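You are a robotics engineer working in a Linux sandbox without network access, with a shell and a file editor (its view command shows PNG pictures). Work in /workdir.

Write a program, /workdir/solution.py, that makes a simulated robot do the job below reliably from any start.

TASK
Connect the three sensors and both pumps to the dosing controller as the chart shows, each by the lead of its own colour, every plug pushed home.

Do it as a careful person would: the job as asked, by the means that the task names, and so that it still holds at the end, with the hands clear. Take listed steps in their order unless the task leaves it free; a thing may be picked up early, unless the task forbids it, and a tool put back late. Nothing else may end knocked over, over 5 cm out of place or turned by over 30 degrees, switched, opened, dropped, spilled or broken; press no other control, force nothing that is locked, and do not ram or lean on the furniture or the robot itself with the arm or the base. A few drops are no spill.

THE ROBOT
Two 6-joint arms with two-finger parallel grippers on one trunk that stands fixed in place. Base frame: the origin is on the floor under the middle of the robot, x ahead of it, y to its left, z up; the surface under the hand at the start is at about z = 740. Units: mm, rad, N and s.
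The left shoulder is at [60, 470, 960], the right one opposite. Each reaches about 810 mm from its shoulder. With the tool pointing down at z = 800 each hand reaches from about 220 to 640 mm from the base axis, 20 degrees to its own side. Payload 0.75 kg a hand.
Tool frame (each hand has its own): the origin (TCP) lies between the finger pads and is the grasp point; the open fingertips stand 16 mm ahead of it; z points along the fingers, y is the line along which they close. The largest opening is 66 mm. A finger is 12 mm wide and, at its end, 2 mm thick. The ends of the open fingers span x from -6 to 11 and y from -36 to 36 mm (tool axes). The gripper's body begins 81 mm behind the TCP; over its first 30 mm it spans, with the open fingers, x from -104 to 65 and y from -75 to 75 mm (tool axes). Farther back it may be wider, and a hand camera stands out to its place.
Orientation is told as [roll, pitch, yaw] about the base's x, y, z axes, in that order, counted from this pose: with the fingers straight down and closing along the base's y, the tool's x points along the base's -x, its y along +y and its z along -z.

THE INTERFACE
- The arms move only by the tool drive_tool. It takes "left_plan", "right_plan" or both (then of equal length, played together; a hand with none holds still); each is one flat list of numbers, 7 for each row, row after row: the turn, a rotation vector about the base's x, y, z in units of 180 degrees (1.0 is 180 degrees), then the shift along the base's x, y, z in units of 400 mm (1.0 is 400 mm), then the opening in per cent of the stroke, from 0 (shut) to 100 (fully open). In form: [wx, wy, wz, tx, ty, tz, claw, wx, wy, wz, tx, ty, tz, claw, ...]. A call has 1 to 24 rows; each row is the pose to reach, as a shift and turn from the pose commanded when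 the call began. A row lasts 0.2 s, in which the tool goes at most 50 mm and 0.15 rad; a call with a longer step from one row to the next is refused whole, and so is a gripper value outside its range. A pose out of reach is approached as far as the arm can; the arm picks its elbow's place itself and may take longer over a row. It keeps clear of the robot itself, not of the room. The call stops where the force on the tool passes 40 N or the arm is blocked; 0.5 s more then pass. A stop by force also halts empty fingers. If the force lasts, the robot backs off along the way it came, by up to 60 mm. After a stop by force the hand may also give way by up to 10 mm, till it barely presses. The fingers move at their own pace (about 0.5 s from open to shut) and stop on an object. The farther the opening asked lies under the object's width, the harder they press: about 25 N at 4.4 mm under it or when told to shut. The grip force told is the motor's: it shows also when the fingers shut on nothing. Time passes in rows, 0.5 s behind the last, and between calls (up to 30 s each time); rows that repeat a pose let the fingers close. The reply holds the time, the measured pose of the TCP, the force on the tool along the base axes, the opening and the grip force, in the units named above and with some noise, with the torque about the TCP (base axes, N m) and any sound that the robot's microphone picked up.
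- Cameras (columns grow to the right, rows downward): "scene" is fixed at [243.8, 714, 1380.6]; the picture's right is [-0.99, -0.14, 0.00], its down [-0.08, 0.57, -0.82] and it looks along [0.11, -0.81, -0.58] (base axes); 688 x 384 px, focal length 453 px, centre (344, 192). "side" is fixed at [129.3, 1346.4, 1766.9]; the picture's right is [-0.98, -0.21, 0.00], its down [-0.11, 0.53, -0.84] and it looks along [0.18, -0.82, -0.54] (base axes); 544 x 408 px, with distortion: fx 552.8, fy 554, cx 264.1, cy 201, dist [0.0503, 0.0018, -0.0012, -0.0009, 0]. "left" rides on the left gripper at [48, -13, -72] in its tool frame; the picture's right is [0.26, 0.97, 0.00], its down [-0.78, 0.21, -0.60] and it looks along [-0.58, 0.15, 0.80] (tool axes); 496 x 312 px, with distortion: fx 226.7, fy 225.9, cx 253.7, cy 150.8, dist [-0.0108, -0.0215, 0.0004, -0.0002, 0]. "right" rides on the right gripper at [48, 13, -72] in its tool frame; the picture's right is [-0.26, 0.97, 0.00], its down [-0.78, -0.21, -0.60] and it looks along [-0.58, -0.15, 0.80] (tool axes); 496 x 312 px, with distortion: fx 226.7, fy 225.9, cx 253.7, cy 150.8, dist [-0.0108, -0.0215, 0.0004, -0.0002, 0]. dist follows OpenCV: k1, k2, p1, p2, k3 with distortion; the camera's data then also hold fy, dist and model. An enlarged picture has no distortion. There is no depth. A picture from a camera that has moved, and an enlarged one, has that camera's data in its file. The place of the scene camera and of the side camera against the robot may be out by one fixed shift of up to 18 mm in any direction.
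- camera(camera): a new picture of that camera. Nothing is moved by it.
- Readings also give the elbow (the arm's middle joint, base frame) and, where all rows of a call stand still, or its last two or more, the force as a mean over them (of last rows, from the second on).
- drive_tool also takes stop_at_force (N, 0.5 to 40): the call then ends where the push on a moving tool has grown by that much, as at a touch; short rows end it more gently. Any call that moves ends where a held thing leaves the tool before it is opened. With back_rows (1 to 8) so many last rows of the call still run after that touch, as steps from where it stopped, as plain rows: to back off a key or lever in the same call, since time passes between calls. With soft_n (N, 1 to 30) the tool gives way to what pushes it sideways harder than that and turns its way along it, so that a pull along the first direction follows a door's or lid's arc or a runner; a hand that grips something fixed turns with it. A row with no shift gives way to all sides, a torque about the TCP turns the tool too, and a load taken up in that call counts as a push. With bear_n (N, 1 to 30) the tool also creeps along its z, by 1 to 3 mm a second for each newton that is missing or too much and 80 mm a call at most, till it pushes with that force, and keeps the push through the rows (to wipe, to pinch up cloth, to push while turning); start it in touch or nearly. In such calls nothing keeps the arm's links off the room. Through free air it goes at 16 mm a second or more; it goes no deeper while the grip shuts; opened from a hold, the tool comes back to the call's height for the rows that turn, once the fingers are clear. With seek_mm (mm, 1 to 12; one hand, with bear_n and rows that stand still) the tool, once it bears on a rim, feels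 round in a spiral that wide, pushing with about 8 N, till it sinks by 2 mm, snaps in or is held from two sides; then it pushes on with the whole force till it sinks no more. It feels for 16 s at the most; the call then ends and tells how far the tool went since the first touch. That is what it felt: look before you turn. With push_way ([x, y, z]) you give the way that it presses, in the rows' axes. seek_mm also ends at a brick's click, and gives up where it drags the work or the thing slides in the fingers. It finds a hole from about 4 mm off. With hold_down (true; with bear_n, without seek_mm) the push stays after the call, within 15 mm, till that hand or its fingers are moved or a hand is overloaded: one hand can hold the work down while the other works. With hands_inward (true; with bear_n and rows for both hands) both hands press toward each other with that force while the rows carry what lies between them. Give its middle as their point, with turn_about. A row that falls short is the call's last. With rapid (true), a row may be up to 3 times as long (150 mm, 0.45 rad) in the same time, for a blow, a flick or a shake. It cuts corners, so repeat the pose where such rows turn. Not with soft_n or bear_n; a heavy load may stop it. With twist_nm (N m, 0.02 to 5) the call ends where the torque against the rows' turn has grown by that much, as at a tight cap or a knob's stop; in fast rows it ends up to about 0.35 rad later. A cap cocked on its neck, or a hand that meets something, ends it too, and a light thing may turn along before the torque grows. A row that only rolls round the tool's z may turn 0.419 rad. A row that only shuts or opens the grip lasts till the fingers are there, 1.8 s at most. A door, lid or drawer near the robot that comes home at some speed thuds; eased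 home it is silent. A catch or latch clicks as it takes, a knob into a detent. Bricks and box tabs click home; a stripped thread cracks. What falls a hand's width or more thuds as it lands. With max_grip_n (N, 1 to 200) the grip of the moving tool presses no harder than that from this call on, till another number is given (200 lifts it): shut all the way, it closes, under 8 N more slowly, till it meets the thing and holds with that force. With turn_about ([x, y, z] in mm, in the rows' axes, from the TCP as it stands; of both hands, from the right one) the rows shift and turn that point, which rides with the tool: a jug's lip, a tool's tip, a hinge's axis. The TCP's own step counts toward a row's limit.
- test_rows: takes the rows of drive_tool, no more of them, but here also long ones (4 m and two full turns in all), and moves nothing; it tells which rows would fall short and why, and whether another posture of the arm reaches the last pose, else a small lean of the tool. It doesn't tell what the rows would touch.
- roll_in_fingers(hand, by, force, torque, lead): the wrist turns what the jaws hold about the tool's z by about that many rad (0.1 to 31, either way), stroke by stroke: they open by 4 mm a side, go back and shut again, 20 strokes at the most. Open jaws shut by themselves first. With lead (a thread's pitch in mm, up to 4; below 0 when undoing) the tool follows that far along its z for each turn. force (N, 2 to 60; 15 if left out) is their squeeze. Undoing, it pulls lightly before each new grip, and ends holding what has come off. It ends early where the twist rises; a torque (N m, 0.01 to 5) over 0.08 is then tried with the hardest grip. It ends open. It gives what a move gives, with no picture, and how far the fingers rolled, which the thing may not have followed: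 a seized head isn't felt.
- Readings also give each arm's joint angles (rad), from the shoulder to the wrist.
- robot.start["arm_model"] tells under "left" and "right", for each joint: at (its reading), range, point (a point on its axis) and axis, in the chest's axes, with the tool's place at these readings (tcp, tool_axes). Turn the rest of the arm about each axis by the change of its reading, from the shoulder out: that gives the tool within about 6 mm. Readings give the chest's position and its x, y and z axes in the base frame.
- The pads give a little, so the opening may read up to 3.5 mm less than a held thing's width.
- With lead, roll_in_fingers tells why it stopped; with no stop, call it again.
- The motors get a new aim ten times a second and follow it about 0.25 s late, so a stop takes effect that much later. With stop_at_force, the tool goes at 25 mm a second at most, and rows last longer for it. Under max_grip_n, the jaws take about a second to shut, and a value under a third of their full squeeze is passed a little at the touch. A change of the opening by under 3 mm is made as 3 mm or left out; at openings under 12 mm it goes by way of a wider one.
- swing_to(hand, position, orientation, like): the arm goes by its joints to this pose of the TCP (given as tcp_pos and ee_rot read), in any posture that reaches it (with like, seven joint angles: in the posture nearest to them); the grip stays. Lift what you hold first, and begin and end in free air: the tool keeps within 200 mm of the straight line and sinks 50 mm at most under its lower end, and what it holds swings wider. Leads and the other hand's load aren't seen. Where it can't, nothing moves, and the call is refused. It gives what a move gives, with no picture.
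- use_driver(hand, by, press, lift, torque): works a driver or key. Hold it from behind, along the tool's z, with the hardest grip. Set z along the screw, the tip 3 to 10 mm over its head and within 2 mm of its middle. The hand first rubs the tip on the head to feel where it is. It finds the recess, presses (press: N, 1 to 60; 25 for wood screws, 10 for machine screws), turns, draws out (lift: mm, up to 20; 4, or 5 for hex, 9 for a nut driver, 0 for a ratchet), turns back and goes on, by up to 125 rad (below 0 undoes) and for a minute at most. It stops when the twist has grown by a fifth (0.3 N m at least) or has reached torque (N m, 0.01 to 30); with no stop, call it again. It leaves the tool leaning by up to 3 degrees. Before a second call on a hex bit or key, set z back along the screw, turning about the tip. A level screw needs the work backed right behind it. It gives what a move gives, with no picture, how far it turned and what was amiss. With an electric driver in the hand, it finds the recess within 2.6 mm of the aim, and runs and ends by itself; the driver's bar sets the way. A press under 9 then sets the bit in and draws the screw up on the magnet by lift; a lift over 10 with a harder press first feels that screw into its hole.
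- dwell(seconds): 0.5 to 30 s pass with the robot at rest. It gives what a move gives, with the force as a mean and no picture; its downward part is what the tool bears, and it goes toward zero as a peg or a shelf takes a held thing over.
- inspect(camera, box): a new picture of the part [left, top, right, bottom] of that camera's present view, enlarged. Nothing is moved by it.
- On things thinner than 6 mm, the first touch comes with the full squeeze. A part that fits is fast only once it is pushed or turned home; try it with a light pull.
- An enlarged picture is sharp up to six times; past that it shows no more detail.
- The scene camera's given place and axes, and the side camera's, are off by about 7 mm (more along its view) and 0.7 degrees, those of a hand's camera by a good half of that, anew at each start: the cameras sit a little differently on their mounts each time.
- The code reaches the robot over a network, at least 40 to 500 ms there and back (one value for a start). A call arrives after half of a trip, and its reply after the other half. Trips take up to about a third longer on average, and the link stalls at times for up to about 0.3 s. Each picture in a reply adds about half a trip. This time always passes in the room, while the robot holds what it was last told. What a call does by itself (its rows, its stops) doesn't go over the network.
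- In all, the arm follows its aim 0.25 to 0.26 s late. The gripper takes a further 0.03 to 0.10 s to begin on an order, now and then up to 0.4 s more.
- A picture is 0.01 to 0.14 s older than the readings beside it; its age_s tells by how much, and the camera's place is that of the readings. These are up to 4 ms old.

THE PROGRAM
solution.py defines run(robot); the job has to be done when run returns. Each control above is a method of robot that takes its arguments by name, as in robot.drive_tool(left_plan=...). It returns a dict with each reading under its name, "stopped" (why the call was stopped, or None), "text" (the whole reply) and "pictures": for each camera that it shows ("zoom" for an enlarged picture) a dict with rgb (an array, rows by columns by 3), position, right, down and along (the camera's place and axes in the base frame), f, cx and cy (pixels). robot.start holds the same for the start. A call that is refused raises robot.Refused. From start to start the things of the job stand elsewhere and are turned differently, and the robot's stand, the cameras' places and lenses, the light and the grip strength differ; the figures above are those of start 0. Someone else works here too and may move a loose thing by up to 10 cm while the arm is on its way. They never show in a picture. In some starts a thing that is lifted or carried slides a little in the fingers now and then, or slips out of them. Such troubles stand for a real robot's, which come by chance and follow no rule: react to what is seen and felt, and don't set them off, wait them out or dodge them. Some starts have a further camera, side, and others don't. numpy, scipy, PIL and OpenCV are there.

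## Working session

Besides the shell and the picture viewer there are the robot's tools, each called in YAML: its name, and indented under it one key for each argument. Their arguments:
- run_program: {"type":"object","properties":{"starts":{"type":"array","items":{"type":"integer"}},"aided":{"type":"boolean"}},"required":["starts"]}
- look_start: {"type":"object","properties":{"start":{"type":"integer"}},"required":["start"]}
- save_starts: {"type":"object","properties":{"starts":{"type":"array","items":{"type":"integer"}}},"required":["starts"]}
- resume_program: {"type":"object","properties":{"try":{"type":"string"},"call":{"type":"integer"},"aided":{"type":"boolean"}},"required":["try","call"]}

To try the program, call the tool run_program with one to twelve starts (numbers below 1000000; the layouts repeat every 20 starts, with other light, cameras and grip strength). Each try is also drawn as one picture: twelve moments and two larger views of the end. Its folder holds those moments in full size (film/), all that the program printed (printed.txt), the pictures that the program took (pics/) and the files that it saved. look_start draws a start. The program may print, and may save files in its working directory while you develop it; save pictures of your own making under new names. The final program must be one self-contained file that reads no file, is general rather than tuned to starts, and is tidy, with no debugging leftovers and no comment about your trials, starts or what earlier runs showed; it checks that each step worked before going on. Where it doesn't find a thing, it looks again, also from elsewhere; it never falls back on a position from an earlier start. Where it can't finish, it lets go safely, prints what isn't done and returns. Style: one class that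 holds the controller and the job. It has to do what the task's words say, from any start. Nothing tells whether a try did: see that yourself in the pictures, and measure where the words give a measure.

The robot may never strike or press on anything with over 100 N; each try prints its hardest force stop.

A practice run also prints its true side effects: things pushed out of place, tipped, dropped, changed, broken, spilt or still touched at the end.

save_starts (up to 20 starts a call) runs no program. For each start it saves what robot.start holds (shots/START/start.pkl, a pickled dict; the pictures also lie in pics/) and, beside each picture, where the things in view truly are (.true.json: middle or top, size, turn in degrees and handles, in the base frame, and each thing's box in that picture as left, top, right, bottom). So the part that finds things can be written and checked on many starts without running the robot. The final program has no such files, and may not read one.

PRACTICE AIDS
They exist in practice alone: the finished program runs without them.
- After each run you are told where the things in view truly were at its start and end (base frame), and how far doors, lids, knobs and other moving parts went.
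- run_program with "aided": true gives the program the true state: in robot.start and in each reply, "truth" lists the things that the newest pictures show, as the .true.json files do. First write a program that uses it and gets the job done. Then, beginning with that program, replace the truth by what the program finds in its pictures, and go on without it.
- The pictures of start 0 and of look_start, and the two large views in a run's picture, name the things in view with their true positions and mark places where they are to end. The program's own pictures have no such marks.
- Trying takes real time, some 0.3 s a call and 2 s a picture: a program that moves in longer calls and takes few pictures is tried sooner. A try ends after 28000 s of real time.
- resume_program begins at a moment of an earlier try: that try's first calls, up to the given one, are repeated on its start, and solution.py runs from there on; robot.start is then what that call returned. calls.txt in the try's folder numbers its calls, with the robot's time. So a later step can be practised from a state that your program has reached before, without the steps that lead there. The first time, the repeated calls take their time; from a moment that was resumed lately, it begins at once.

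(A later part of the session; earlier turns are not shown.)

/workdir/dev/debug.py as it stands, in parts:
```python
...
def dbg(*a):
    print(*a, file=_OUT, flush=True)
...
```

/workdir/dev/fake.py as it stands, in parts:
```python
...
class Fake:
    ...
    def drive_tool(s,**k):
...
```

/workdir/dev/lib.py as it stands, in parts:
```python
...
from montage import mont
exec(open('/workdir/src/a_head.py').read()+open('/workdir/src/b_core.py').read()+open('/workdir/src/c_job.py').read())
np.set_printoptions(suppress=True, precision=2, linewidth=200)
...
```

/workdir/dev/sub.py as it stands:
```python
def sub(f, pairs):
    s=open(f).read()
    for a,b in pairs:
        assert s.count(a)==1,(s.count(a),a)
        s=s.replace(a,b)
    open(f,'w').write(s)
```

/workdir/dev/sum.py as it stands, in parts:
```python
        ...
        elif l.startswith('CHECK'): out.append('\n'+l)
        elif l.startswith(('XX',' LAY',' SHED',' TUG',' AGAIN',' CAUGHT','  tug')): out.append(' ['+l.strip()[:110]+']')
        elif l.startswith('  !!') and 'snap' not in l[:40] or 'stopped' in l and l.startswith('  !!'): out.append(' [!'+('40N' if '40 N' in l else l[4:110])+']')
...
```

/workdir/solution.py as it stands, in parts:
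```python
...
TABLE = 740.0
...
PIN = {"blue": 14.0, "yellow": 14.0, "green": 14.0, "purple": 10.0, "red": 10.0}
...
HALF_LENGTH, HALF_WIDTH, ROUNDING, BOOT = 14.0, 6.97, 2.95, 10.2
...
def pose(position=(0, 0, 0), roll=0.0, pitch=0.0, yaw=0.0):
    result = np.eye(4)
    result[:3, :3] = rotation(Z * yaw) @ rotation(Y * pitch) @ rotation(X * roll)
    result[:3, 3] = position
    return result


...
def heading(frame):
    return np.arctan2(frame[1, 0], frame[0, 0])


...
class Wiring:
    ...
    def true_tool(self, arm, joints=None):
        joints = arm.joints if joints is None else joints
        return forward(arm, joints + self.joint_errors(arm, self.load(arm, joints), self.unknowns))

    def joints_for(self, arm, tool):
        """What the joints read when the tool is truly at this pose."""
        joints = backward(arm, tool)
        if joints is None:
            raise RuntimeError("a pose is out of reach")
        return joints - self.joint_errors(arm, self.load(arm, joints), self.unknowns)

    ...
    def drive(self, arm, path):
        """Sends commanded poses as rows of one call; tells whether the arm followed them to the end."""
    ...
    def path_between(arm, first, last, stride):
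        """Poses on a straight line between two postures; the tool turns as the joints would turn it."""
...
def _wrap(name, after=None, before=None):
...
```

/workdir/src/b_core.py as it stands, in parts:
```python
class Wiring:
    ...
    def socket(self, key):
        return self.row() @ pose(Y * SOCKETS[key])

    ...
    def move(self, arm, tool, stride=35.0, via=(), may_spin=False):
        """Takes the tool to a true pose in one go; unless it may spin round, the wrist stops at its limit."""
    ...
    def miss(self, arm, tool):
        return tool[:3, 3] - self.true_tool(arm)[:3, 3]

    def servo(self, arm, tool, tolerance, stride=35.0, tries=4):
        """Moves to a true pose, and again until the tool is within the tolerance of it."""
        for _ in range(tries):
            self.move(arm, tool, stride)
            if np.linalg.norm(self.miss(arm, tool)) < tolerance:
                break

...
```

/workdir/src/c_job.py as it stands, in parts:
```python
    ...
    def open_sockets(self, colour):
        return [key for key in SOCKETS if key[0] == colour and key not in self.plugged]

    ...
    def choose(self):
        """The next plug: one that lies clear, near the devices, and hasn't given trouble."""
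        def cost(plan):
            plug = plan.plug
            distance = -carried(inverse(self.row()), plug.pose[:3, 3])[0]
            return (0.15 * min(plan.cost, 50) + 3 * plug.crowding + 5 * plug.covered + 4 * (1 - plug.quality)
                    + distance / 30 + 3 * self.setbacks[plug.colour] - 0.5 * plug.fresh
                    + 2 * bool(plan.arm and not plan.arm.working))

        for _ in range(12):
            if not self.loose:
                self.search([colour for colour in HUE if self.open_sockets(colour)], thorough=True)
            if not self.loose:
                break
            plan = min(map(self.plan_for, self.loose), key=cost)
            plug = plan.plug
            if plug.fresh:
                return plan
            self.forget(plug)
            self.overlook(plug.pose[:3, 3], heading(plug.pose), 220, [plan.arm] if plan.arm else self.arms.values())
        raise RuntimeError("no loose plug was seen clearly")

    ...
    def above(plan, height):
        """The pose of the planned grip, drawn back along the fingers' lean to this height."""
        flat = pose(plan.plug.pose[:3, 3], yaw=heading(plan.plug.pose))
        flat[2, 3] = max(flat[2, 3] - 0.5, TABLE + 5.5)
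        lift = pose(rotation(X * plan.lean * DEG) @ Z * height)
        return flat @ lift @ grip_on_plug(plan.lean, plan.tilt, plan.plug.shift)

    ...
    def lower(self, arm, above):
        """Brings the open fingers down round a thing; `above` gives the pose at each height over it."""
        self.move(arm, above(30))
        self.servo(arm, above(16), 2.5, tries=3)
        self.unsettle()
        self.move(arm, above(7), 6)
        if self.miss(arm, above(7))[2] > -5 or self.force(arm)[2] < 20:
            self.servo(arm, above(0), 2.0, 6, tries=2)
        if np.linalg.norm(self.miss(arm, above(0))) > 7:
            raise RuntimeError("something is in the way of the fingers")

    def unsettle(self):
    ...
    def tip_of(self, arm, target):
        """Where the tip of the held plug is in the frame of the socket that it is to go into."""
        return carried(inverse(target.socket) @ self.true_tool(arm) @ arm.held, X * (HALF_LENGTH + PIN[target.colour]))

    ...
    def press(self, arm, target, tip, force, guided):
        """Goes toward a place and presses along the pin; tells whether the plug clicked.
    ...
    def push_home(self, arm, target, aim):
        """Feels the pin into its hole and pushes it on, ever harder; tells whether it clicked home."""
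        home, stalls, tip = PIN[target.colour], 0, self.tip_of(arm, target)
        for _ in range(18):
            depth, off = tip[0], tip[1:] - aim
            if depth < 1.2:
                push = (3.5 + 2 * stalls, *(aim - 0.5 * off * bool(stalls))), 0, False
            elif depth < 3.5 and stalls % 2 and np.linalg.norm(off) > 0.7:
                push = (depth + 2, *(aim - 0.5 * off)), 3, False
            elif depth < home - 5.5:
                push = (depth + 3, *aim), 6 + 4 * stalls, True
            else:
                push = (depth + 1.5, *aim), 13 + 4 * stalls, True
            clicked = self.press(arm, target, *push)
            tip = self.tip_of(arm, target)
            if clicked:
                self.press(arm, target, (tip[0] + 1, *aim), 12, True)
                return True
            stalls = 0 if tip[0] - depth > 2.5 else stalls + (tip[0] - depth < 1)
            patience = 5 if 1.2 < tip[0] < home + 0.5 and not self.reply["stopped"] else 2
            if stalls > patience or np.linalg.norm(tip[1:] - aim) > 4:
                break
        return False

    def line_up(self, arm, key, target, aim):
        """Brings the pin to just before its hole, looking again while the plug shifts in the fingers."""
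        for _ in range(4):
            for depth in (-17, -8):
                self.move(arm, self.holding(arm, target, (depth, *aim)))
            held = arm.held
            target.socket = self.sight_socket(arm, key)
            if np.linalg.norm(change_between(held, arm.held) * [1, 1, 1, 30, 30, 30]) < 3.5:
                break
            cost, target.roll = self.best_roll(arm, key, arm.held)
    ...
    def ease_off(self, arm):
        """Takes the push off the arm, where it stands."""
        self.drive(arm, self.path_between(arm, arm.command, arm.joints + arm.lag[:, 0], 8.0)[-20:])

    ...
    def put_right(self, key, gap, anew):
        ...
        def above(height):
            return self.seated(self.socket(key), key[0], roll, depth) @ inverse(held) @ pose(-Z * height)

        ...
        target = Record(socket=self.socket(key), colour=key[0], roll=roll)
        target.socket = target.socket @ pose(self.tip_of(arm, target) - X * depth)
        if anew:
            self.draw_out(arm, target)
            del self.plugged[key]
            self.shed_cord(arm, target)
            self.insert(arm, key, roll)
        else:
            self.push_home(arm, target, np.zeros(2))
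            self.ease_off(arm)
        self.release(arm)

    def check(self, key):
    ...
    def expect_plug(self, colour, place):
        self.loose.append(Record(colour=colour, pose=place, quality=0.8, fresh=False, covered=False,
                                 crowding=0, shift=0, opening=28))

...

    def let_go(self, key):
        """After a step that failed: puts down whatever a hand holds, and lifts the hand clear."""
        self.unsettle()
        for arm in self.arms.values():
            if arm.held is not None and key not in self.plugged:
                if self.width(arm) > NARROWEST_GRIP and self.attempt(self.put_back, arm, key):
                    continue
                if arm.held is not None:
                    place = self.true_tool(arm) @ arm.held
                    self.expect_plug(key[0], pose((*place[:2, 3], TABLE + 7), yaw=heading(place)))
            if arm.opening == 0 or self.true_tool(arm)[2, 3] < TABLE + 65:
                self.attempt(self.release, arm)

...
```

```bash
cd /workdir; sed -n '/PLAN c230/,/PLAN c26/p' runs/027_start94/dbg.txt | sed -n '/push from/,$p' | cut -c1-190; grep -E 'HOME.*bld' runs/027_start94/dbg.txt; echo; grep -E 'HOME.*bld' runs/027_start216/dbg.txt; grep mount runs/027_start216/dbg.txt; echo; sed -n '/PLAN c318/,/SHED/p' runs/027_start20/dbg.txt | sed -n '/INSERT/,$p' | cut -c1-190
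```

```text
  push from [-2.3 -0.9 -0.8] aim [0.  0.3]
   press c249 f0 want [3.5 0.  0.3] tip [1.9 0.1 0.2] F [-10.0, 4.3, 4.9]
   press c250 f6g want [4.9 0.  0.3] tip [ 4.  -0.2 -0. ] F [-13.8, 5.3, 5.8]
   press c251 f6g want [7.  0.  0.3] tip [ 6.4 -0.   0.2] F [-11.9, 5.0, 4.8]
   press c252 f6g want [9.4 0.  0.3] tip [ 7.6 -0.  -0. ] F [-16.1, 8.5, 4.7]
   press c253 f6g want [10.6  0.   0.3] tip [ 8.2 -0.2 -0.1] F [-19.7, 7.2, 6.7]
   press c254 f10g want [11.2  0.   0.3] tip [ 8.8 -0.3  0.1] F [-22.5, 8.2, 6.9]
   press c255 f21g want [10.3  0.   0.3] tip [11.4  0.   0.2] F [-20.4, 5.2, 2.2]
  !! c256 t329.2 ['heard: snap']
   press c256 f13g want [12.9  0.   0.3] tip [12.6 -0.  -0.1] F [-15.0, 3.7, 3.0]
   press c257 f12g want [13.6  0.   0.3] tip [12.9 -0.  -0.1] F [-16.4, 3.4, 4.3]
  PUSH True
  jaws 30 -> 29.7 0.0
    move left c260 t334.4 to [443.5 273.1 846.4] err [-1.8  1.3 -0.9] [0.2 0.6 0. ] F [10.6, -7.1, -6.0] via
  rings v63 {'bld': 26, 'yed': 18} local [-0.3 -0.2  0.4] [-0.1 -0.  -0. ] row [486.7 -35.4   2.2] 0.28
 HOME v63 bld 1.3 q1.00 ring 26 [-1.6  0.1  0.5] [-0.9 -0.4 -0.3]
    move left c262 t335.9 to [448.2 278.4 861.3] err [-1.1 -0.   0.5] [-0.2  0.4  0.2] F [2.1, -2.2, -6.2] 
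  rings v64 {'bld': 28, 'yed': 20} local [ 0.2 -0.3  0.5] [-0.1 -0.1 -0. ] row [486.6 -35.3   2.1] 0.29
 HOME v64 bld 0.7 q0.96 ring 28 [-0.8  0.   0.1] [1.7 0.2 0. ]
    move left c265 t342.8 to [214.7  50.7 882.1] err [ 0.5  2.4 -2.4] [2.4 0.8 1. ] F [-1.1, 6.0, 2.2] 
  table v65 bl(224,51,746 h-135 q1.00 c0.0*) pu(304,-140,746 h123 q0.66 c0.0) pu(270,-161,747 h124 q0.65 c0.0C)
PLAN c266 t342.8 blc left bl(224,51,746 h-135 q1.00 c0.0*) lean 0 tilt 22 cost 1.0
 HOME v63 bld 1.3 q1.00 ring 26 [-1.6  0.1  0.5] [-0.9 -0.4 -0.3]
 HOME v64 bld 0.7 q0.96 ring 28 [-0.8  0.   0.1] [1.7 0.2 0. ]
 HOME v95 bld 0.7 q1.00 ring 28 [-0.9 -0.1  0.1] [1.2 0.2 0.2]

 HOME v80 bld 0.5 q0.86 ring 18 [-0.6 -0.   0.3] [-1.8 -0.2 -0.3]
 HOME v88 bld 0.2 q0.96 ring 24 [-0.3 -0.1  0. ] [3.  0.3 0.3]
mount left False [0. 0. 0.]
mount left True [ 4. -1. -1.]
mount right True [ 1.   2.2 -1. ]

 INSERT c328 blc roll -10
    move left c329 t432.2 to [458.  101.6 828.1] err [-1.9 -4.5 10.5] [-1.8 -2.  -0.8] F [-5.2, 3.9, 0.1] 
  rings v81 {'grc': 9, 'puc': 12} local [-0.   0.   0.1] [ 0. -0. -0.] row [529.9   9.9   1.2] -0.26
    move left c331 t434.0 to [474.  101.6 801.1] err [ -0.7   0.2 -11. ] [ 0.   0.5 -0.1] F [-10.2, 10.2, 3.6] 
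    move left c332 t435.1 to [483.  101.5 798.4] err [-1.1 -0.3 -0.6] [0.1 0.1 0. ] F [-11.7, 9.7, 1.6] 
    move left c333 t436.1 to [492.  101.5 798.4] err [ 0.8 -0.1  0.2] [-0.1  0.   0.1] F [-11.8, 9.7, 1.7] 
  rings v82 {'blc': 23} local [ 0.4 -0.3 -0.2] [-0. -0. -0.] row [529.9   9.9   1.2] -0.26
  held v82 q0.84 n1 change [ 0.2  0.  -0.2] [ 0.4 -1.  -0.9]
    move left c335 t437.3 to [497.1 101.8 798.8] err [-0.6 -0.1  0.2] [ 0.1 -0.  -0.1] F [-12.6, 10.0, 2.2] 
  push from [-3.1 -0.1  0.5] aim [0.  0.3]
   press c336 f0 want [3.5 0.  0.3] tip [ 1.7 -0.2 -0.5] F [-17.5, 13.2, 4.7]
   press c337 f6g want [4.7 0.  0.3] tip [ 2.  -0.4 -0.6] F [-13.9, 5.5, 9.3]
   press c338 f3 want [4.  0.2 0.8] tip [ 2.1 -0.8 -1.1] F [0.5, -4.3, 3.5]
   press c339 f14g want [5.1 0.  0.3] tip [ 2.2 -0.8 -1.2] F [-25.0, 11.1, 6.1]
   press c340 f3 want [4.2 0.4 1. ] tip [ 2.2 -0.7 -1.3] F [0.4, -4.6, 4.0]
  !! c341 t448.3 ['stopped in row 9 (left hand): the force on the tool passed its limit at 40 N (the readings are from after the stop); the commanded pose is now the measured one']
   press c341 f22g want [5.2 0.  0.3] tip [ 1.8 -1.  -1.8] F [0.2, -0.9, -0.2]
  PUSH False
    move left c343 t450.7 to [489.6 100.9 796.7] err [-1.2  0.6 -8.6] [ 0.4  0.1 -0.1] F [13.8, -11.1, -6.8] 
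 SHED c343
```

```bash
cd /workdir; grep -B7 -A5 '40 N' runs/027_start218/dbg.txt runs/027_start267/dbg.txt -h | cut -c1-170
```

```text
  tug left [354.9 221.3 755. ] to [264.9 281.3 755. ] length 88
    move left c277 t383.1 to [354.9 221.3 803. ] err [-2.9  3.8 -0.9] [ 0.6  0.6 -0.2] F [1.8, -1.7, 4.4] 
    move left c278 t384.1 to [354.9 221.3 785. ] err [ 0.5 -1.3 -1.6] [-0.2  0.1 -0.1] F [-3.5, 4.3, 3.5] 
    move left c279 t385.2 to [354.9 221.3 771. ] err [-0.3 -1.5  1.7] [-0.1  0.4 -0. ] F [0.9, -0.1, 3.9] 
    move left c280 t386.4 to [354.9 221.3 762. ] err [-1.1 -1.  -0.7] [-0.1 -0.1 -0.5] F [2.4, -2.9, 5.2] 
    move left c281 t387.7 to [354.9 221.3 755. ] err [-0.9  0.2  1.9] [ 0.  -0.1 -0.1] F [-7.1, 2.9, 12.0] 
    move left c282 t388.7 to [354.9 221.3 755. ] err [-0.4  0.2  1.9] [-0.2  0.1  0.1] F [-11.1, 7.8, 13.0] 
  !! c283 t389.6 ['stopped in row 2 (left hand): the force on the tool passed its limit at 40 N (the readings are from after the stop); the commanded pose is now the meas
  jaws 0 -> 2.2 33.2
    move left c284 t392.5 to [264.9 281.3 763. ] err [ 2.7 -0.9  2.3] [-0.3  0.3 -0.4] F [-0.5, 1.0, 4.2] via
  jaws 30 -> 30.1 0.0
    move left c286 t396.1 to [274.7 280.5 820.3] err [3.1 0.8 3.9] [-0.3 -0.1 -0.3] F [-0.5, -0.2, -9.4] via
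    move left c287 t398.2 to [350.3 134.3 884. ] err [-0.9 -2.9 -3.7] [ 0.2 -0.9  0.5] F [-7.2, 10.0, -2.4] 
--
    move left c354 t491.8 to [315.4 220.5 806.5] err [ 1.5 -2.2  7.5] [-1.2  0.3 -1.7] F [8.5, -5.0, -5.0] 
  close v85 bl(314,207,746 h-47 q0.85 c0.0*) 0 28
    move left c356 t493.4 to [314.8 215.1 788.8] err [-6.8  4.  -6.4] [1.4 0.9 0.1] F [0.5, 0.1, 2.9] 
    move left c357 t494.4 to [313.3 213.7 775. ] err [ 0.4 -1.9  1.2] [ 0.2 -0.1 -0.6] F [-5.0, 3.5, 5.6] 
    move left c358 t495.9 to [312.4 212.9 766.1] err [ 1.9 -0.2  0.3] [-0.1 -0.5 -0.1] F [1.7, -2.1, 5.3] 
    move left c359 t497.1 to [311.7 212.2 759.1] err [1.2 1.3 3. ] [-0.  -0.2  0.2] F [-0.4, 1.9, 12.0] 
    move left c360 t498.2 to [311.7 212.2 759.1] err [1.5 1.2 2.9] [-0.2 -0.2  0.7] F [-8.3, 12.5, 22.0] 
  !! c361 t499.1 ['stopped in row 1 (left hand): the force on the tool passed its limit at 40 N (the readings are from after the stop); the commanded pose is now the meas
  jaws 0 -> 13.0 32.0
    move left c363 t501.6 to [320.  214.6 828.9] err [ 1.8 -3.8  4.5] [-1.5  0.2  0.2] F [0.5, 0.2, -5.4] via
  held v87 q0.80 n1 change [ 0.8 -0.1  2.7] [0.6 0.2 1. ]
 INSERT c364 blc roll -10
    move left c365 t505.3 to [460.4  51.4 827.7] err [-27.  -13.2 -16.7] [-1.4  3.5 -3. ] F [-7.1, 11.3, 2.3] 
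--
    move left c347 t456.9 to [329.4 228.6 806.4] err [-5.6  8.5  1. ] [ 0.6  0.8 -0.7] F [1.8, -1.8, 6.1] 
  close v86 bl(322,222,746 h-81 q1.00 c0.0*) 0 28
    move left c349 t458.3 to [327.  226.6 788.6] err [ 1.3 -0.7  1.5] [ 0.1 -0.2  0.6] F [-6.3, 5.4, 5.1] 
    move left c350 t459.4 to [325.1 226.2 774.8] err [-1.  -0.1 -0.3] [ 0.1 -0.1 -0. ] F [3.2, -0.1, 5.4] 
    move left c351 t460.6 to [323.9 226.  765.8] err [-1.1  0.8 -1.6] [ 0.2  0.2 -0.1] F [-0.2, 0.7, 5.0] 
    move left c352 t461.6 to [322.9 225.9 758.9] err [1.  0.8 3. ] [-0.2  0.1  0.2] F [-2.7, 8.9, 17.6] 
    move left c353 t462.7 to [322.9 225.9 758.9] err [1.2 0.9 2.8] [-0.3 -0.1  0.2] F [-5.5, 12.6, 23.8] 
  !! c354 t463.6 ['stopped in row 1 (left hand): the force on the tool passed its limit at 40 N (the readings are from after the stop); the commanded pose is now the meas
  jaws 0 -> 12.8 32.7
    move left c356 t466.0 to [330.1 226.4 828.7] err [ 2.6 -1.7  0.2] [-0.6  0.2  0.3] F [-1.0, -0.8, -9.5] via
  held v88 q0.75 n1 change [ 0.  -0.1  5.9] [-0.6 -0.7 -1.3]
 INSERT c357 bld roll 0
    move left c358 t469.6 to [462.1 322.7 826.4] err [-4.1 -8.4 -5. ] [-2.  -0.1 -1.3] F [-9.4, 4.4, 4.0] 
```

```bash
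cd /workdir; grep -E 'HOME.*gr[dc]|AGAIN' runs/019_start19/dbg.txt | cut -c1-150; for k in grd grc; do sed -n "/INSERT.*$k/,/HOME/p" runs/019_start19/dbg.txt | grep -E 'press|!!|PUSH' | tail -7 | cut -c1-150; echo; done; sed -n '/AGAIN/,$p' runs/019_start19/dbg.txt | grep -E 'AGAIN|push from|press|!!|PUSH|HOME.*gr' | cut -c1-150
```

```text
 HOME v38 grd -0.3 q0.84 ring 28 [ 0.2 -0.1 -0.2] [-1.5  0.2  0.5]
 HOME v59 grc -0.3 q0.85 ring 23 [ 0.3  0.  -0.1] [-0.3  0.2  0.1]
 HOME v98 grd 1.7 q0.91 ring 28 [-1.9 -0.1  0.1] [10.9  0.4  0.9]
 AGAIN c432 grd 1.7 
 HOME v100 grd 0.1 q0.95 ring 25 [-0.2 -0.   0. ] [-2.   0.2  0.2]
 HOME v103 grc 2.5 q0.74 ring 29 [-2.7  0.  -0. ] [13.5  0.2  0. ]
 AGAIN c454 grc 2.5 
 HOME v105 grc -0.3 q0.84 ring 23 [ 0.3  0.1 -0.2] [-0.1  0.3  0.4]
 AGAIN c476 rec 0.9 
 HOME v116 grc 0.0 q0.82 ring 29 [-0.   0.1 -0. ] [ 3.4 -0.1  0.3]
 HOME v119 grd 0.1 q0.97 ring 26 [-0.1  0.  -0. ] [-2.1  0.2  0.1]
   press c145 f13g want [10.8  0.   0.3] tip [10.6 -0.2 -0.2] F [-27.6, 8.9, 4.3]
   press c146 f13g want [12.1  0.   0.3] tip [11.1 -0.4 -0.3] F [-30.0, 10.6, 5.6]
   press c147 f17g want [12.6  0.   0.3] tip [13.5 -0.4 -0.2] F [-23.3, 7.3, 1.7]
  !! c148 t188.2 ['heard: snap']
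   press c148 f17g want [15.   0.   0.3] tip [15.1 -0.1 -0.4] F [-31.1, 10.8, 3.5]
   press c149 f12g want [16.1  0.   0.3] tip [15.2 -0.  -0.5] F [-24.3, 6.8, 6.3]
  PUSH True

   press c241 f13g want [10.1  0.   0.3] tip [9.8 0.1 0.2] F [-19.9, 11.2, 3.1]
   press c242 f13g want [11.3  0.   0.3] tip [10.4  0.4 -0. ] F [-27.2, 18.9, 3.2]
   press c243 f17g want [11.9  0.   0.3] tip [12.8  0.5  0.3] F [-16.7, 7.9, 2.4]
  !! c244 t309.7 ['heard: snap']
   press c244 f17g want [14.3  0.   0.3] tip [14.9  0.2  0.3] F [-24.1, 14.1, 3.0]
   press c245 f12g want [15.9  0.   0.3] tip [15.1  0.2  0.2] F [-27.4, 18.5, 4.7]
  PUSH True

 AGAIN c432 grd 1.7 
  push from [12.3 -0.   0. ] aim [0. 0.]
   press c440 f13g want [13.8  0.   0. ] tip [14.2  0.  -0.1] F [-22.4, 6.9, 4.3]
   press c441 f13g want [15.7  0.   0. ] tip [14.4 -0.  -0.3] F [-28.7, 8.7, 8.5]
   press c442 f17g want [15.9  0.   0. ] tip [14.6 -0.  -0.5] F [-30.6, 8.3, 10.7]
  !! c443 t558.0 ['stopped in row 3 (left hand): the force on the tool passed its limit at 40 N (the readings are from after the stop); the commanded 
   press c443 f21g want [16.1  0.   0. ] tip [14.4 -0.1 -0.3] F [-1.3, 0.5, 2.7]
  PUSH False
 HOME v100 grd 0.1 q0.95 ring 25 [-0.2 -0.   0. ] [-2.   0.2  0.2]
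 HOME v103 grc 2.5 q0.74 ring 29 [-2.7  0.  -0. ] [13.5  0.2  0. ]
 AGAIN c454 grc 2.5 
  push from [11.5  0.   0. ] aim [0. 0.]
   press c462 f13g want [13.  0.  0.] tip [12.9 -0.3 -0.4] F [-18.5, 10.8, 4.7]
   press c463 f13g want [14.4  0.   0. ] tip [13.4 -0.2 -0.4] F [-21.7, 13.8, 3.0]
   press c464 f17g want [14.9  0.   0. ] tip [14.4 -0.3 -0.2] F [-24.9, 12.8, 5.2]
   press c465 f17g want [15.9  0.   0. ] tip [14.5 -0.3 -0.2] F [-25.1, 14.3, 5.5]
   press c466 f21g want [16.  0.  0.] tip [14.6 -0.4 -0.3] F [-28.3, 14.0, 6.7]
  PUSH False
 HOME v105 grc -0.3 q0.84 ring 23 [ 0.3  0.1 -0.2] [-0.1  0.3  0.4]
 AGAIN c476 rec 0.9 
  push from [9.1 0.  0. ] aim [0. 0.]
   press c484 f13g want [10.6  0.   0. ] tip [ 9.9  0.2 -0.3] F [-22.4, -14.8, 4.8]
   press c485 f17g want [11.4  0.   0. ] tip [10.   0.3 -0.3] F [-28.0, -17.4, 5.9]
   press c486 f21g want [11.5  0.   0. ] tip [10.2  0.5 -0.3] F [-28.3, -13.9, 8.1]
   press c487 f25g want [11.7  0.   0. ] tip [10.3  0.5 -0.4] F [-28.5, -8.7, 9.1]
   press c488 f29g want [11.8  0.   0. ] tip [10.4  0.7 -0.4] F [-26.3, -4.0, 9.0]
  !! c489 t611.5 ['stopped in row 3 (right hand): the force on the tool passed its limit at 40 N (the readings are from after the stop); the commanded
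   press c489 f33g want [11.9  0.   0. ] tip [10.   0.6 -0.1] F [-2.1, -2.3, 3.4]
  PUSH False
 HOME v116 grc 0.0 q0.82 ring 29 [-0.   0.1 -0. ] [ 3.4 -0.1  0.3]
 HOME v119 grd 0.1 q0.97 ring 26 [-0.1  0.  -0. ] [-2.1  0.2  0.1]
```

```bash
cd /workdir; cat > dev/t48.py <<'EOF'
import glob,re,numpy as np
np.set_printoptions(suppress=True,precision=2,linewidth=200)
R=[]
for d in sorted(glob.glob('/workdir/runs/0[12][5-9]_*')):
    try: L=open(d+'/dbg.txt').read().split('\n')
    except: continue
    if not ('019' in d or '027' in d): continue
    P=[];first={};last={}
    for i,l in enumerate(L):
        m=re.match(r'   press c\d+ f(\d+)g? want \[(.*?)\] tip \[(.*?)\] F \[(.*?),',l)
        if m: P.append((float(m[1]),float(m[3].split()[0]),float(m[4])))
        m=re.match(r' HOME v\d+ (\w+) (\S+)',l)
        if m and m[2] not in('None','inf'):
            if P and len(P)>2 and m[1] not in first: first[m[1]]=(P[-3][1],P[-2][1],P[-1][1],P[-2][0],P[-2][2],P[-1][2],float(m[2]))
            elif m[1] in first and m[1] not in last: last[m[1]]=float(m[2])
            P=[]
    for k in first:
        if k in last: R.append((k[:2] in('pu','re'),k[2]=='d',*first[k],last[k]))
R=np.array(R,float)
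for pump in (0,1):
  for dev in (0,1):
    A=R[(R[:,0]==pump)&(R[:,1]==dev)]; print('pump',pump,'dev',dev,len(A))
    print(np.percentile(np.c_[A[:,2:],A[:,4]-A[:,3]],[5,25,50,75,95,100],axis=0))
    print('corr gap with', [round(np.corrcoef(x,A[:,9])[0,1],2) for x in (A[:,3],A[:,4],A[:,4]-A[:,3],A[:,3]-A[:,2],A[:,5],A[:,7],A[:,8])])
EOF
python3 dev/t48.py
```

```text
pump 0 dev 0 69
[[ 10.08  13.48  14.34  13.   -30.06 -26.32  -0.6   -0.6   -0.06]
 [ 10.8   14.4   14.8   17.   -25.   -24.5   -0.5   -0.4    0.  ]
 [ 11.3   14.8   15.1   21.   -21.9  -22.8   -0.4   -0.3    0.2 ]
 [ 11.8   15.2   15.5   25.   -18.7  -20.1   -0.2    0.     0.6 ]
 [ 13.86  15.8   15.86  29.   -14.42 -14.84   0.     0.32   1.2 ]
 [ 14.7   16.1   16.2   29.    -7.5   -4.1    0.9    2.5    1.4 ]]
corr gap with [np.float64(-0.19), np.float64(-0.27), np.float64(0.0), np.float64(-0.21), np.float64(-0.04), np.float64(0.01), np.float64(0.5)]
pump 0 dev 1 69
[[ 10.2   13.2   13.9   13.   -27.92 -29.04  -0.36  -0.2   -0.06]
 [ 10.8   13.9   14.6   17.   -23.2  -24.8   -0.3   -0.1    0.1 ]
 [ 11.3   14.7   15.    17.   -20.9  -23.    -0.1    0.     0.2 ]
 [ 12.1   15.3   15.5   21.   -19.5  -19.9    0.1    0.1    0.8 ]
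 [ 13.68  15.9   15.96  27.4  -17.2  -16.52   0.56   0.62   1.36]
 [ 14.    16.3   16.3   29.   -14.2  -14.9    1.3    1.7    1.5 ]]
corr gap with [np.float64(-0.11), np.float64(-0.28), np.float64(-0.21), np.float64(-0.33), np.float64(0.01), np.float64(0.25), np.float64(0.22)]
pump 1 dev 0 46
[[  6.33   9.55  10.1   13.   -28.8  -28.27  -0.7   -0.9    0.  ]
 [  6.83  10.3   10.7   17.   -24.07 -24.65  -0.6   -0.6    0.1 ]
 [  7.2   10.6   11.    21.   -21.6  -21.45  -0.5   -0.4    0.2 ]
 [  7.7   11.07  11.47  21.   -18.45 -18.35  -0.4   -0.1    0.6 ]
 [  9.57  11.6   11.78  25.   -15.05 -13.42   0.15   0.5    1.07]
 [ 10.    12.2   12.2   29.   -13.6   -2.6    0.6    1.     1.3 ]]
corr gap with [np.float64(-0.48), np.float64(-0.35), np.float64(0.32), np.float64(-0.38), np.float64(0.17), np.float64(0.1), np.float64(0.62)]
pump 1 dev 1 45
[[  5.54   8.7    9.72  13.8  -28.56 -30.02  -0.7   -0.68   0.  ]
 [  6.4    9.7   10.4   17.   -23.4  -25.5   -0.6   -0.5    0.1 ]
 [  7.    10.5   10.9   17.   -20.8  -23.5   -0.5   -0.4    0.4 ]
 [  7.5   11.    11.3   21.   -19.5  -20.4   -0.3   -0.2    0.8 ]
 [  8.98  11.48  11.76  21.   -16.02 -16.64  -0.02   0.08   1.36]
 [ 10.7   13.    12.9   25.   -11.3  -15.5    0.2    0.9    1.5 ]]
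corr gap with [np.float64(-0.23), np.float64(-0.33), np.float64(-0.02), np.float64(0.14), np.float64(0.17), np.float64(-0.03), np.float64(0.53)]
```

```bash
cd /workdir; cat > dev/t49.py <<'EOF'
import glob,re,numpy as np,collections
C=collections.Counter()
for d in sorted(glob.glob('/workdir/runs/0[12][5-9]_*')):
    try: L=open(d+'/dbg.txt').read().split('\n')
    except: continue
    P=[]
    for l in L:
        m=re.match(r'   press c(\d+) f(\d+)g? want \[(.*?)\] tip \[(.*?)\] F \[(.*?),',l)
        if m: P.append((int(m[1]),int(m[2]),float(m[4].split()[0])))
        if l.startswith('  PUSH'):
            n=sum(p[2]<3.5 for p in P); ok='True' in l; C[n,ok]+=1
            if n>=4: print(d[-12:],ok,P[0][0],[(p[1],p[2]) for p in P[:n+2]])
            P=[]
print(sorted(C.items()))
EOF
python3 dev/t49.py
```

```text
/015_start10 False 83 [(0, 0.2), (0, 0.3), (0, 0.7), (0, 0.8)]
/015_start10 True 162 [(0, 0.8), (0, 2.3), (6, 2.5), (3, 2.6), (14, 4.5), (14, 5.4)]
/015_start15 True 343 [(0, 1.2), (6, 1.4), (3, 2.6), (3, 2.8), (14, 5.4), (6, 5.9)]
/015_start17 False 328 [(0, -0.6), (0, -0.4), (0, -0.6), (0, -0.5)]
s/015_start4 True 108 [(0, 1.1), (0, 1.2), (0, 2.7), (3, 3.3), (14, 5.7), (21, 10.1)]
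/019_start19 True 53 [(0, 1.5), (6, 2.9), (6, 3.2), (3, 3.4), (14, 5.8), (21, 6.8)]
/019_start19 False 85 [(0, 0.2), (0, 0.6), (0, 1.0), (0, 0.6)]
/019_start19 False 100 [(0, 0.8), (0, 0.8), (0, 1.2), (0, 1.2)]
/019_start35 False 244 [(0, 0.6), (0, 0.6), (0, 0.7), (0, 0.6)]
/019_start36 True 52 [(0, 0.5), (0, 0.7), (0, 2.1), (3, 2.8), (14, 5.9), (13, 6.2)]
/019_start37 False 67 [(0, -0.5), (0, -0.3), (0, -0.3), (0, 0.4)]
/027_start20 False 336 [(0, 1.7), (6, 2.0), (3, 2.1), (14, 2.2), (3, 2.2), (22, 1.8)]
027_start234 True 183 [(0, 1.5), (6, 2.6), (6, 2.8), (3, 3.4), (14, 7.9), (6, 8.5)]
/027_start46 True 371 [(0, 1.5), (6, 2.6), (6, 3.0), (3, 3.0), (14, 5.3), (21, 8.4)]
[((0, False), 10), ((0, True), 15), ((1, False), 12), ((1, True), 287), ((2, False), 3), ((2, True), 31), ((3, False), 2), ((3, True), 18), ((4, False), 6), ((4, True), 7), ((6, False), 1)]
```

```bash
cd /workdir; python3 - <<'EOF'
exec(open('dev/sub.py').read())
sub('src/c_job.py',[('''            if clicked:
                self.press(arm, target, (tip[0] + 1, *aim), 12, True)
                return True
            stalls = 0 if tip[0] - depth > 2.5 else stalls + (tip[0] - depth < 1)
            patience = 5 if 1.2 < tip[0] < home + 0.5 and not self.reply["stopped"] else 2
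            if stalls > patience or np.linalg.norm(tip[1:] - aim) > 4:
                break
        return False
''','''            if clicked:
                self.seat(arm, target, aim)
                return True
            stalls = 0 if tip[0] - depth > 2.5 else stalls + (tip[0] - depth < 1)
            patience = 2 if self.reply["stopped"] or tip[0] > home + 0.5 else np.interp(tip[0], (1.2, 3.5), (2, 5))
            if stalls > patience or np.linalg.norm(tip[1:] - aim) > 4:
                break
        return False

    def seat(self, arm, target, aim):
        """Pushes a plug that is past its catch on, until it bears firmly on the socket."""
        for force in (12, 15, 18, 21):
            depth = self.tip_of(arm, target)[0]
            self.press(arm, target, (depth + 1, *aim), force, True)
            firm = force >= 18 or -self.force(arm) @ target.socket[:3, 0] > 22
            if self.reply["stopped"] or (firm and self.tip_of(arm, target)[0] - depth < 0.6):
                break
'''),
('''        if self.miss(arm, above(7))[2] > -5 or self.force(arm)[2] < 20:
            self.servo(arm, above(0), 2.0, 6, tries=2)
        if np.linalg.norm(self.miss(arm, above(0))) > 7:
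            raise RuntimeError("something is in the way of the fingers")
''','''        blocked = self.miss(arm, above(7))[2] < -5 and self.force(arm)[2] > 20
        for _ in range(0 if blocked else 2):
            self.move(arm, above(0), 6)
            if np.linalg.norm(self.miss(arm, above(0))) < (3.6 if self.force(arm)[2] > 11 else 2.0):
                break
        if np.linalg.norm(self.miss(arm, above(0))) > 7:
            raise RuntimeError("something is in the way of the fingers")
        if self.force(arm)[2] > 15:
            self.ease_off(arm)
'''),
('''        else:
            self.push_home(arm, target, np.zeros(2))
            self.ease_off(arm)
''','''        else:
            (self.seat if gap < 3 else self.push_home)(arm, target, np.zeros(2))
            self.ease_off(arm)
''')])
EOF
grep -n 'servo' src/*.py; grep -h '^  jaws 0' -B1 runs/02[7]*/dbg.txt | grep 'move' | sed 's/.*err \[//; s/\] \[.*F \[/ /; s/[],]//g' | awk '{print $3, $6}' | sort -k2 -n | awk '{printf "%s/%s ", $1,$2}'
```

```text
src/b_core.py:298:    def servo(self, arm, tool, tolerance, stride=35.0, tries=4):
src/c_job.py:301:        self.servo(arm, above(16), 2.5, tries=3)
1.3/-7.1 1./3.8 0.1/4.1 0.9/4.1 0.9/4.2 1./4.5 1.3/4.7 1.7/4.7 2.3/4.7 -0./4.8 0.5/4.8 0.5/4.8 1.5/4.8 1.9/4.8 -0.1/5.1 1.3/5.2 1.3/5.3 1.7/5.3 1.4/5.6 1.2/5.7 2.3/5.7 1.3/5.8 -0.1/5.9 0.8/5.9 0.9/5.9 -1.3/6.0 1.4/6.0 1.3/6.2 1.3/6.4 0.6/6.5 0.7/6.5 1.1/6.5 1.3/6.6 1.5/6.6 1./6.7 0.9/6.8 1.3/6.9 1.7/6.9 0.8/7.0 1.3/7.1 1.5/7.1 1.9/7.1 1.7/7.2 1.6/7.4 1.8/7.4 0.9/7.6 1.2/7.7 1.5/7.7 3.7/7.7 0.9/7.9 1.1/7.9 1.5/7.9 0.9/8.0 1.5/8.2 1.5/8.3 1.5/8.4 1.7/8.4 1.9/8.5 1.1/8.8 2.5/8.9 2.8/9.0 2.8/9.1 1./9.2 2.3/9.2 1.5/9.4 1.8/9.4 2.6/9.6 1.6/9.7 1.7/9.7 1.3/9.8 1.3/9.9 1.9/9.9 1.6/10.0 1.7/10.0 0.9/10.1 1.4/10.5 2./10.5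 2.7/10.6 1.2/10.8 1.4/10.8 1.6/10.8 2.7/11.0 2.7/11.1 2.4/11.2 0.6/11.4 1.7/11.4 2.6/11.9 1.5/12.0 1.9/12.0 1.9/12.1 2.1/12.1 2.4/12.3 1.6/12.5 2.3/12.6 1.6/13.0 1.8/13.0 1.1/13.4 1.5/13.4 2.6/13.4 1.4/13.5 1.6/13.8 2.5/13.8 2.7/13.8 3.3/13.9 1.4/14.2 3.2/14.2 1.6/14.4 1.9/14.5 1.3/15.0 1.5/15.2 1.5/15.3 1.6/15.5 2.1/15.7 2.3/15.8 3.2/15.8 1.4/16.0 1.6/16.3 2.1/16.4 3.6/16.4 1.8/17.1 3./17.3 1.4/17.6 1.8/17.6 1.6/18.1 2.7/19.6 2.8/22.2 2.8/22.3 
```

```bash
cd /workdir; grep -hE '^XX' runs/01[4-9]*/dbg.txt runs/02*/dbg.txt | sed 's/XX c[0-9]* t[0-9.]* //' | cut -c1-70 | sort | uniq -c | sort -rn; python3 - <<'EOF'
import glob,re,numpy as np
for d in sorted(glob.glob('/workdir/runs/0[12][5-9]_*')):
    try: L=open(d+'/dbg.txt').read().split('\n')
    except: continue
    n=0; out=[]
    for l in L:
        if l.startswith('PLAN'): n=0
        m=re.match(r'  held v(\d+) q(\S+) n\d+ change \[(.*?)\] \[(.*?)\]',l)
        if m:
            n+=1; t=np.array(m[3].split(),float); r=np.array(m[4].split(),float)
            if n>1 and (np.linalg.norm(t)>2.5 or abs(r[1])>8): out.append((int(m[1]),t.tolist(),r[1]))
    if out: print(d[-12:],out)
EOF
```

```text
     22 move: the arm was stopped: stopped in row 2 (left hand): the force on 
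     20 close_look: the plug is no longer where it was
      6 put_right: something is in the way of the fingers
      6 move: the arm was stopped: stopped in row 4 (left hand): the force on 
      6 move: the arm was stopped: stopped in row 3 (left hand): the force on 
      4 pick: something is in the way of the fingers
      4 insert: the plug does not go in
      3 tug: the cord can't be gripped
      3 pick: the fingers hold 15.4 mm, not a plug
      3 move: the arm was stopped: stopped in row 5 (left hand): the force on 
      3 move: the arm was stopped: stopped in row 3 (right hand): the force on
      3 move: the arm did not get there
      3 measure_held: the plug can't be made out between the fingers
      3 calibrate: the sockets were not found
      2 move: the arm was stopped: stopped in row 8 (right hand): the force on
      2 move: the arm was stopped: stopped in row 6 (left hand): the force on 
      2 move: the arm was stopped: stopped in row 3 (left hand): the arm was b
      1 tug: the fingers missed the cord
      1 pick: the fingers hold 3.2 mm, not a plug
      1 pick: the fingers hold 18.4 mm, not a plug
      1 pick: the fingers hold 18.0 mm, not a plug
      1 pick: the fingers hold 15.6 mm, not a plug
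      1 pick: the fingers hold 15.5 mm, not a plug
      1 pick: the fingers hold 15.2 mm, not a plug
      1 pick: the fingers hold 15.1 mm, not a plug
      1 pick: the fingers hold 15.0 mm, not a plug
      1 move: the arm was stopped: stopped in row 9 (left hand): the force on 
      1 move: the arm was stopped: stopped in row 8 (left hand): the force on 
      1 move: the arm was stopped: stopped in row 7 (right hand): the force on
      1 move: the arm was stopped: stopped in row 7 (left hand): the force on 
      1 move: the arm was stopped: stopped in row 6 (right hand): the force on
      1 move: the arm was stopped: stopped in row 6 (left hand): the arm was b
      1 move: the arm was stopped: stopped in row 3 (right hand): the arm was 
      1 move: the arm was stopped: stopped in row 18 (left hand): the force on
      1 move: the arm was stopped: stopped in row 16 (left hand): the arm was 
      1 move: the arm was stopped: stopped in row 14 (right hand): the force o
      1 move: the arm was stopped: stopped in row 10 (left hand): the force on
      1 move: stopped in row 3 (right hand): the force on the tool passed its 
/015_start10 [(38, [2.0, -0.4, -1.5], np.float64(-3.8))]
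/015_start17 [(29, [2.4, 0.9, -3.4], np.float64(-2.3))]
/019_start18 [(20, [1.8, -0.5, -1.9], np.float64(0.5))]
/019_start19 [(85, [-0.3, 0.2, -1.3], np.float64(10.4)), (86, [0.7, -0.1, 0.7], np.float64(-9.4))]
/019_start35 [(33, [1.9, 0.4, -1.8], np.float64(-4.1))]
/019_start37 [(23, [1.8, -0.6, -1.3], np.float64(-8.7))]
027_start218 [(20, [1.9, -0.7, -2.2], np.float64(-3.2))]
027_start276 [(19, [2.3, -0.4, -2.7], np.float64(-5.2))]
```

```bash
cd /workdir; python3 - <<'EOF'
exec(open('dev/sub.py').read())
sub('src/c_job.py',[('''                if arm.held is not None:
                    place = self.true_tool(arm) @ arm.held
                    self.expect_plug(key[0], pose((*place[:2, 3], TABLE + 7), yaw=heading(place)))
''','''                if arm.held is not None:
                    self.note_lost(key, self.true_tool(arm) @ arm.held)
'''),
('''    def let_go(self, key):
''','''    def note_lost(self, key, place):
        """A plug that left the fingers lies below this place or, till it is checked, counts as in its socket."""
        if np.linalg.norm(place[:3, 3] - self.socket(key)[:3, 3]) < HALF_LENGTH + PIN[key[0]]:
            self.plugged[key] = 0
        else:
            self.expect_plug(key[0], pose((*place[:2, 3], TABLE + 7), yaw=heading(place)))

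    def let_go(self, key):
'''),
('''        for _ in range(12):
            if not self.loose:
''','''        self.loose = [plug for plug in self.loose if self.open_sockets(plug.colour)]
        for _ in range(12):
            if not self.loose:
''')])
EOF
cat > dev/faults.py <<'EOF'

# ---- development only: lets go of the held plug at chosen moments, to exercise the recovery
FAULTS = {1: "lift", 3: "front", 6: "push", 9: "slide", 11: "carry"}
_F = Record(n=0, kind=None)
def _drop(s, arm, why):
    dbg(f" [FAULT {why} c{s.robot._n}]"); _F.kind = None
    rows = lambda o: [0, 0, 0, 0, 0, 0, o] * 4
    s.robot.drive_tool(**{arm.name + "_plan": rows(45)})
    if why == "push":
        path = s.path_between(arm, arm.command, s.joints_for(arm, s.true_tool(arm) @ pose(-Z * 14)), 8); arm.opening = 30; s.drive(arm, path + path[-1:]); arm.opening = 0
    s.reply = s.robot.drive_tool(**{arm.name + "_plan": rows(0)})
def _start(s, plan, picky): _F.n += 1; _F.kind = FAULTS.get(_F.n)
_wrap("pick", None, _start)
def _ins(s, arm, key, roll):
    if _F.kind == "lift": _drop(s, arm, "lift")
    if _F.kind == "slide":
        dbg(f" [FAULT slide c{s.robot._n}]"); s.robot.drive_tool(**{arm.name + "_plan": [0.0] * 21}, max_grip_n=1)
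_wrap("insert", None, _ins)
def _trav(s, r, arm, *a):
    if _F.kind == "carry" and arm.held is not None: _drop(s, arm, "carry")
    if _F.kind == "slide" and arm.held is not None: _F.kind = None; s.reply = s.robot.drive_tool(**{arm.name + "_plan": [0.0] * 21}, max_grip_n=200)
_wrap("travel", _trav)
_wrap("line_up", lambda s, r, arm, *a: _F.kind == "front" and _drop(s, arm, "front"))
_wrap("press", None, lambda s, arm, target, *a: _F.kind == "push" and s.tip_of(arm, target)[0] > 4.5 and _drop(s, arm, "push"))
EOF
sed -i "s/l.startswith(('XX',' LAY'/l.startswith(('XX',' [FAULT',' LAY'/" dev/sum.py
dev/build.sh dev; cat dev/faults.py >> solution.py; python3 -m py_compile solution.py
```

```text
(no output)
```

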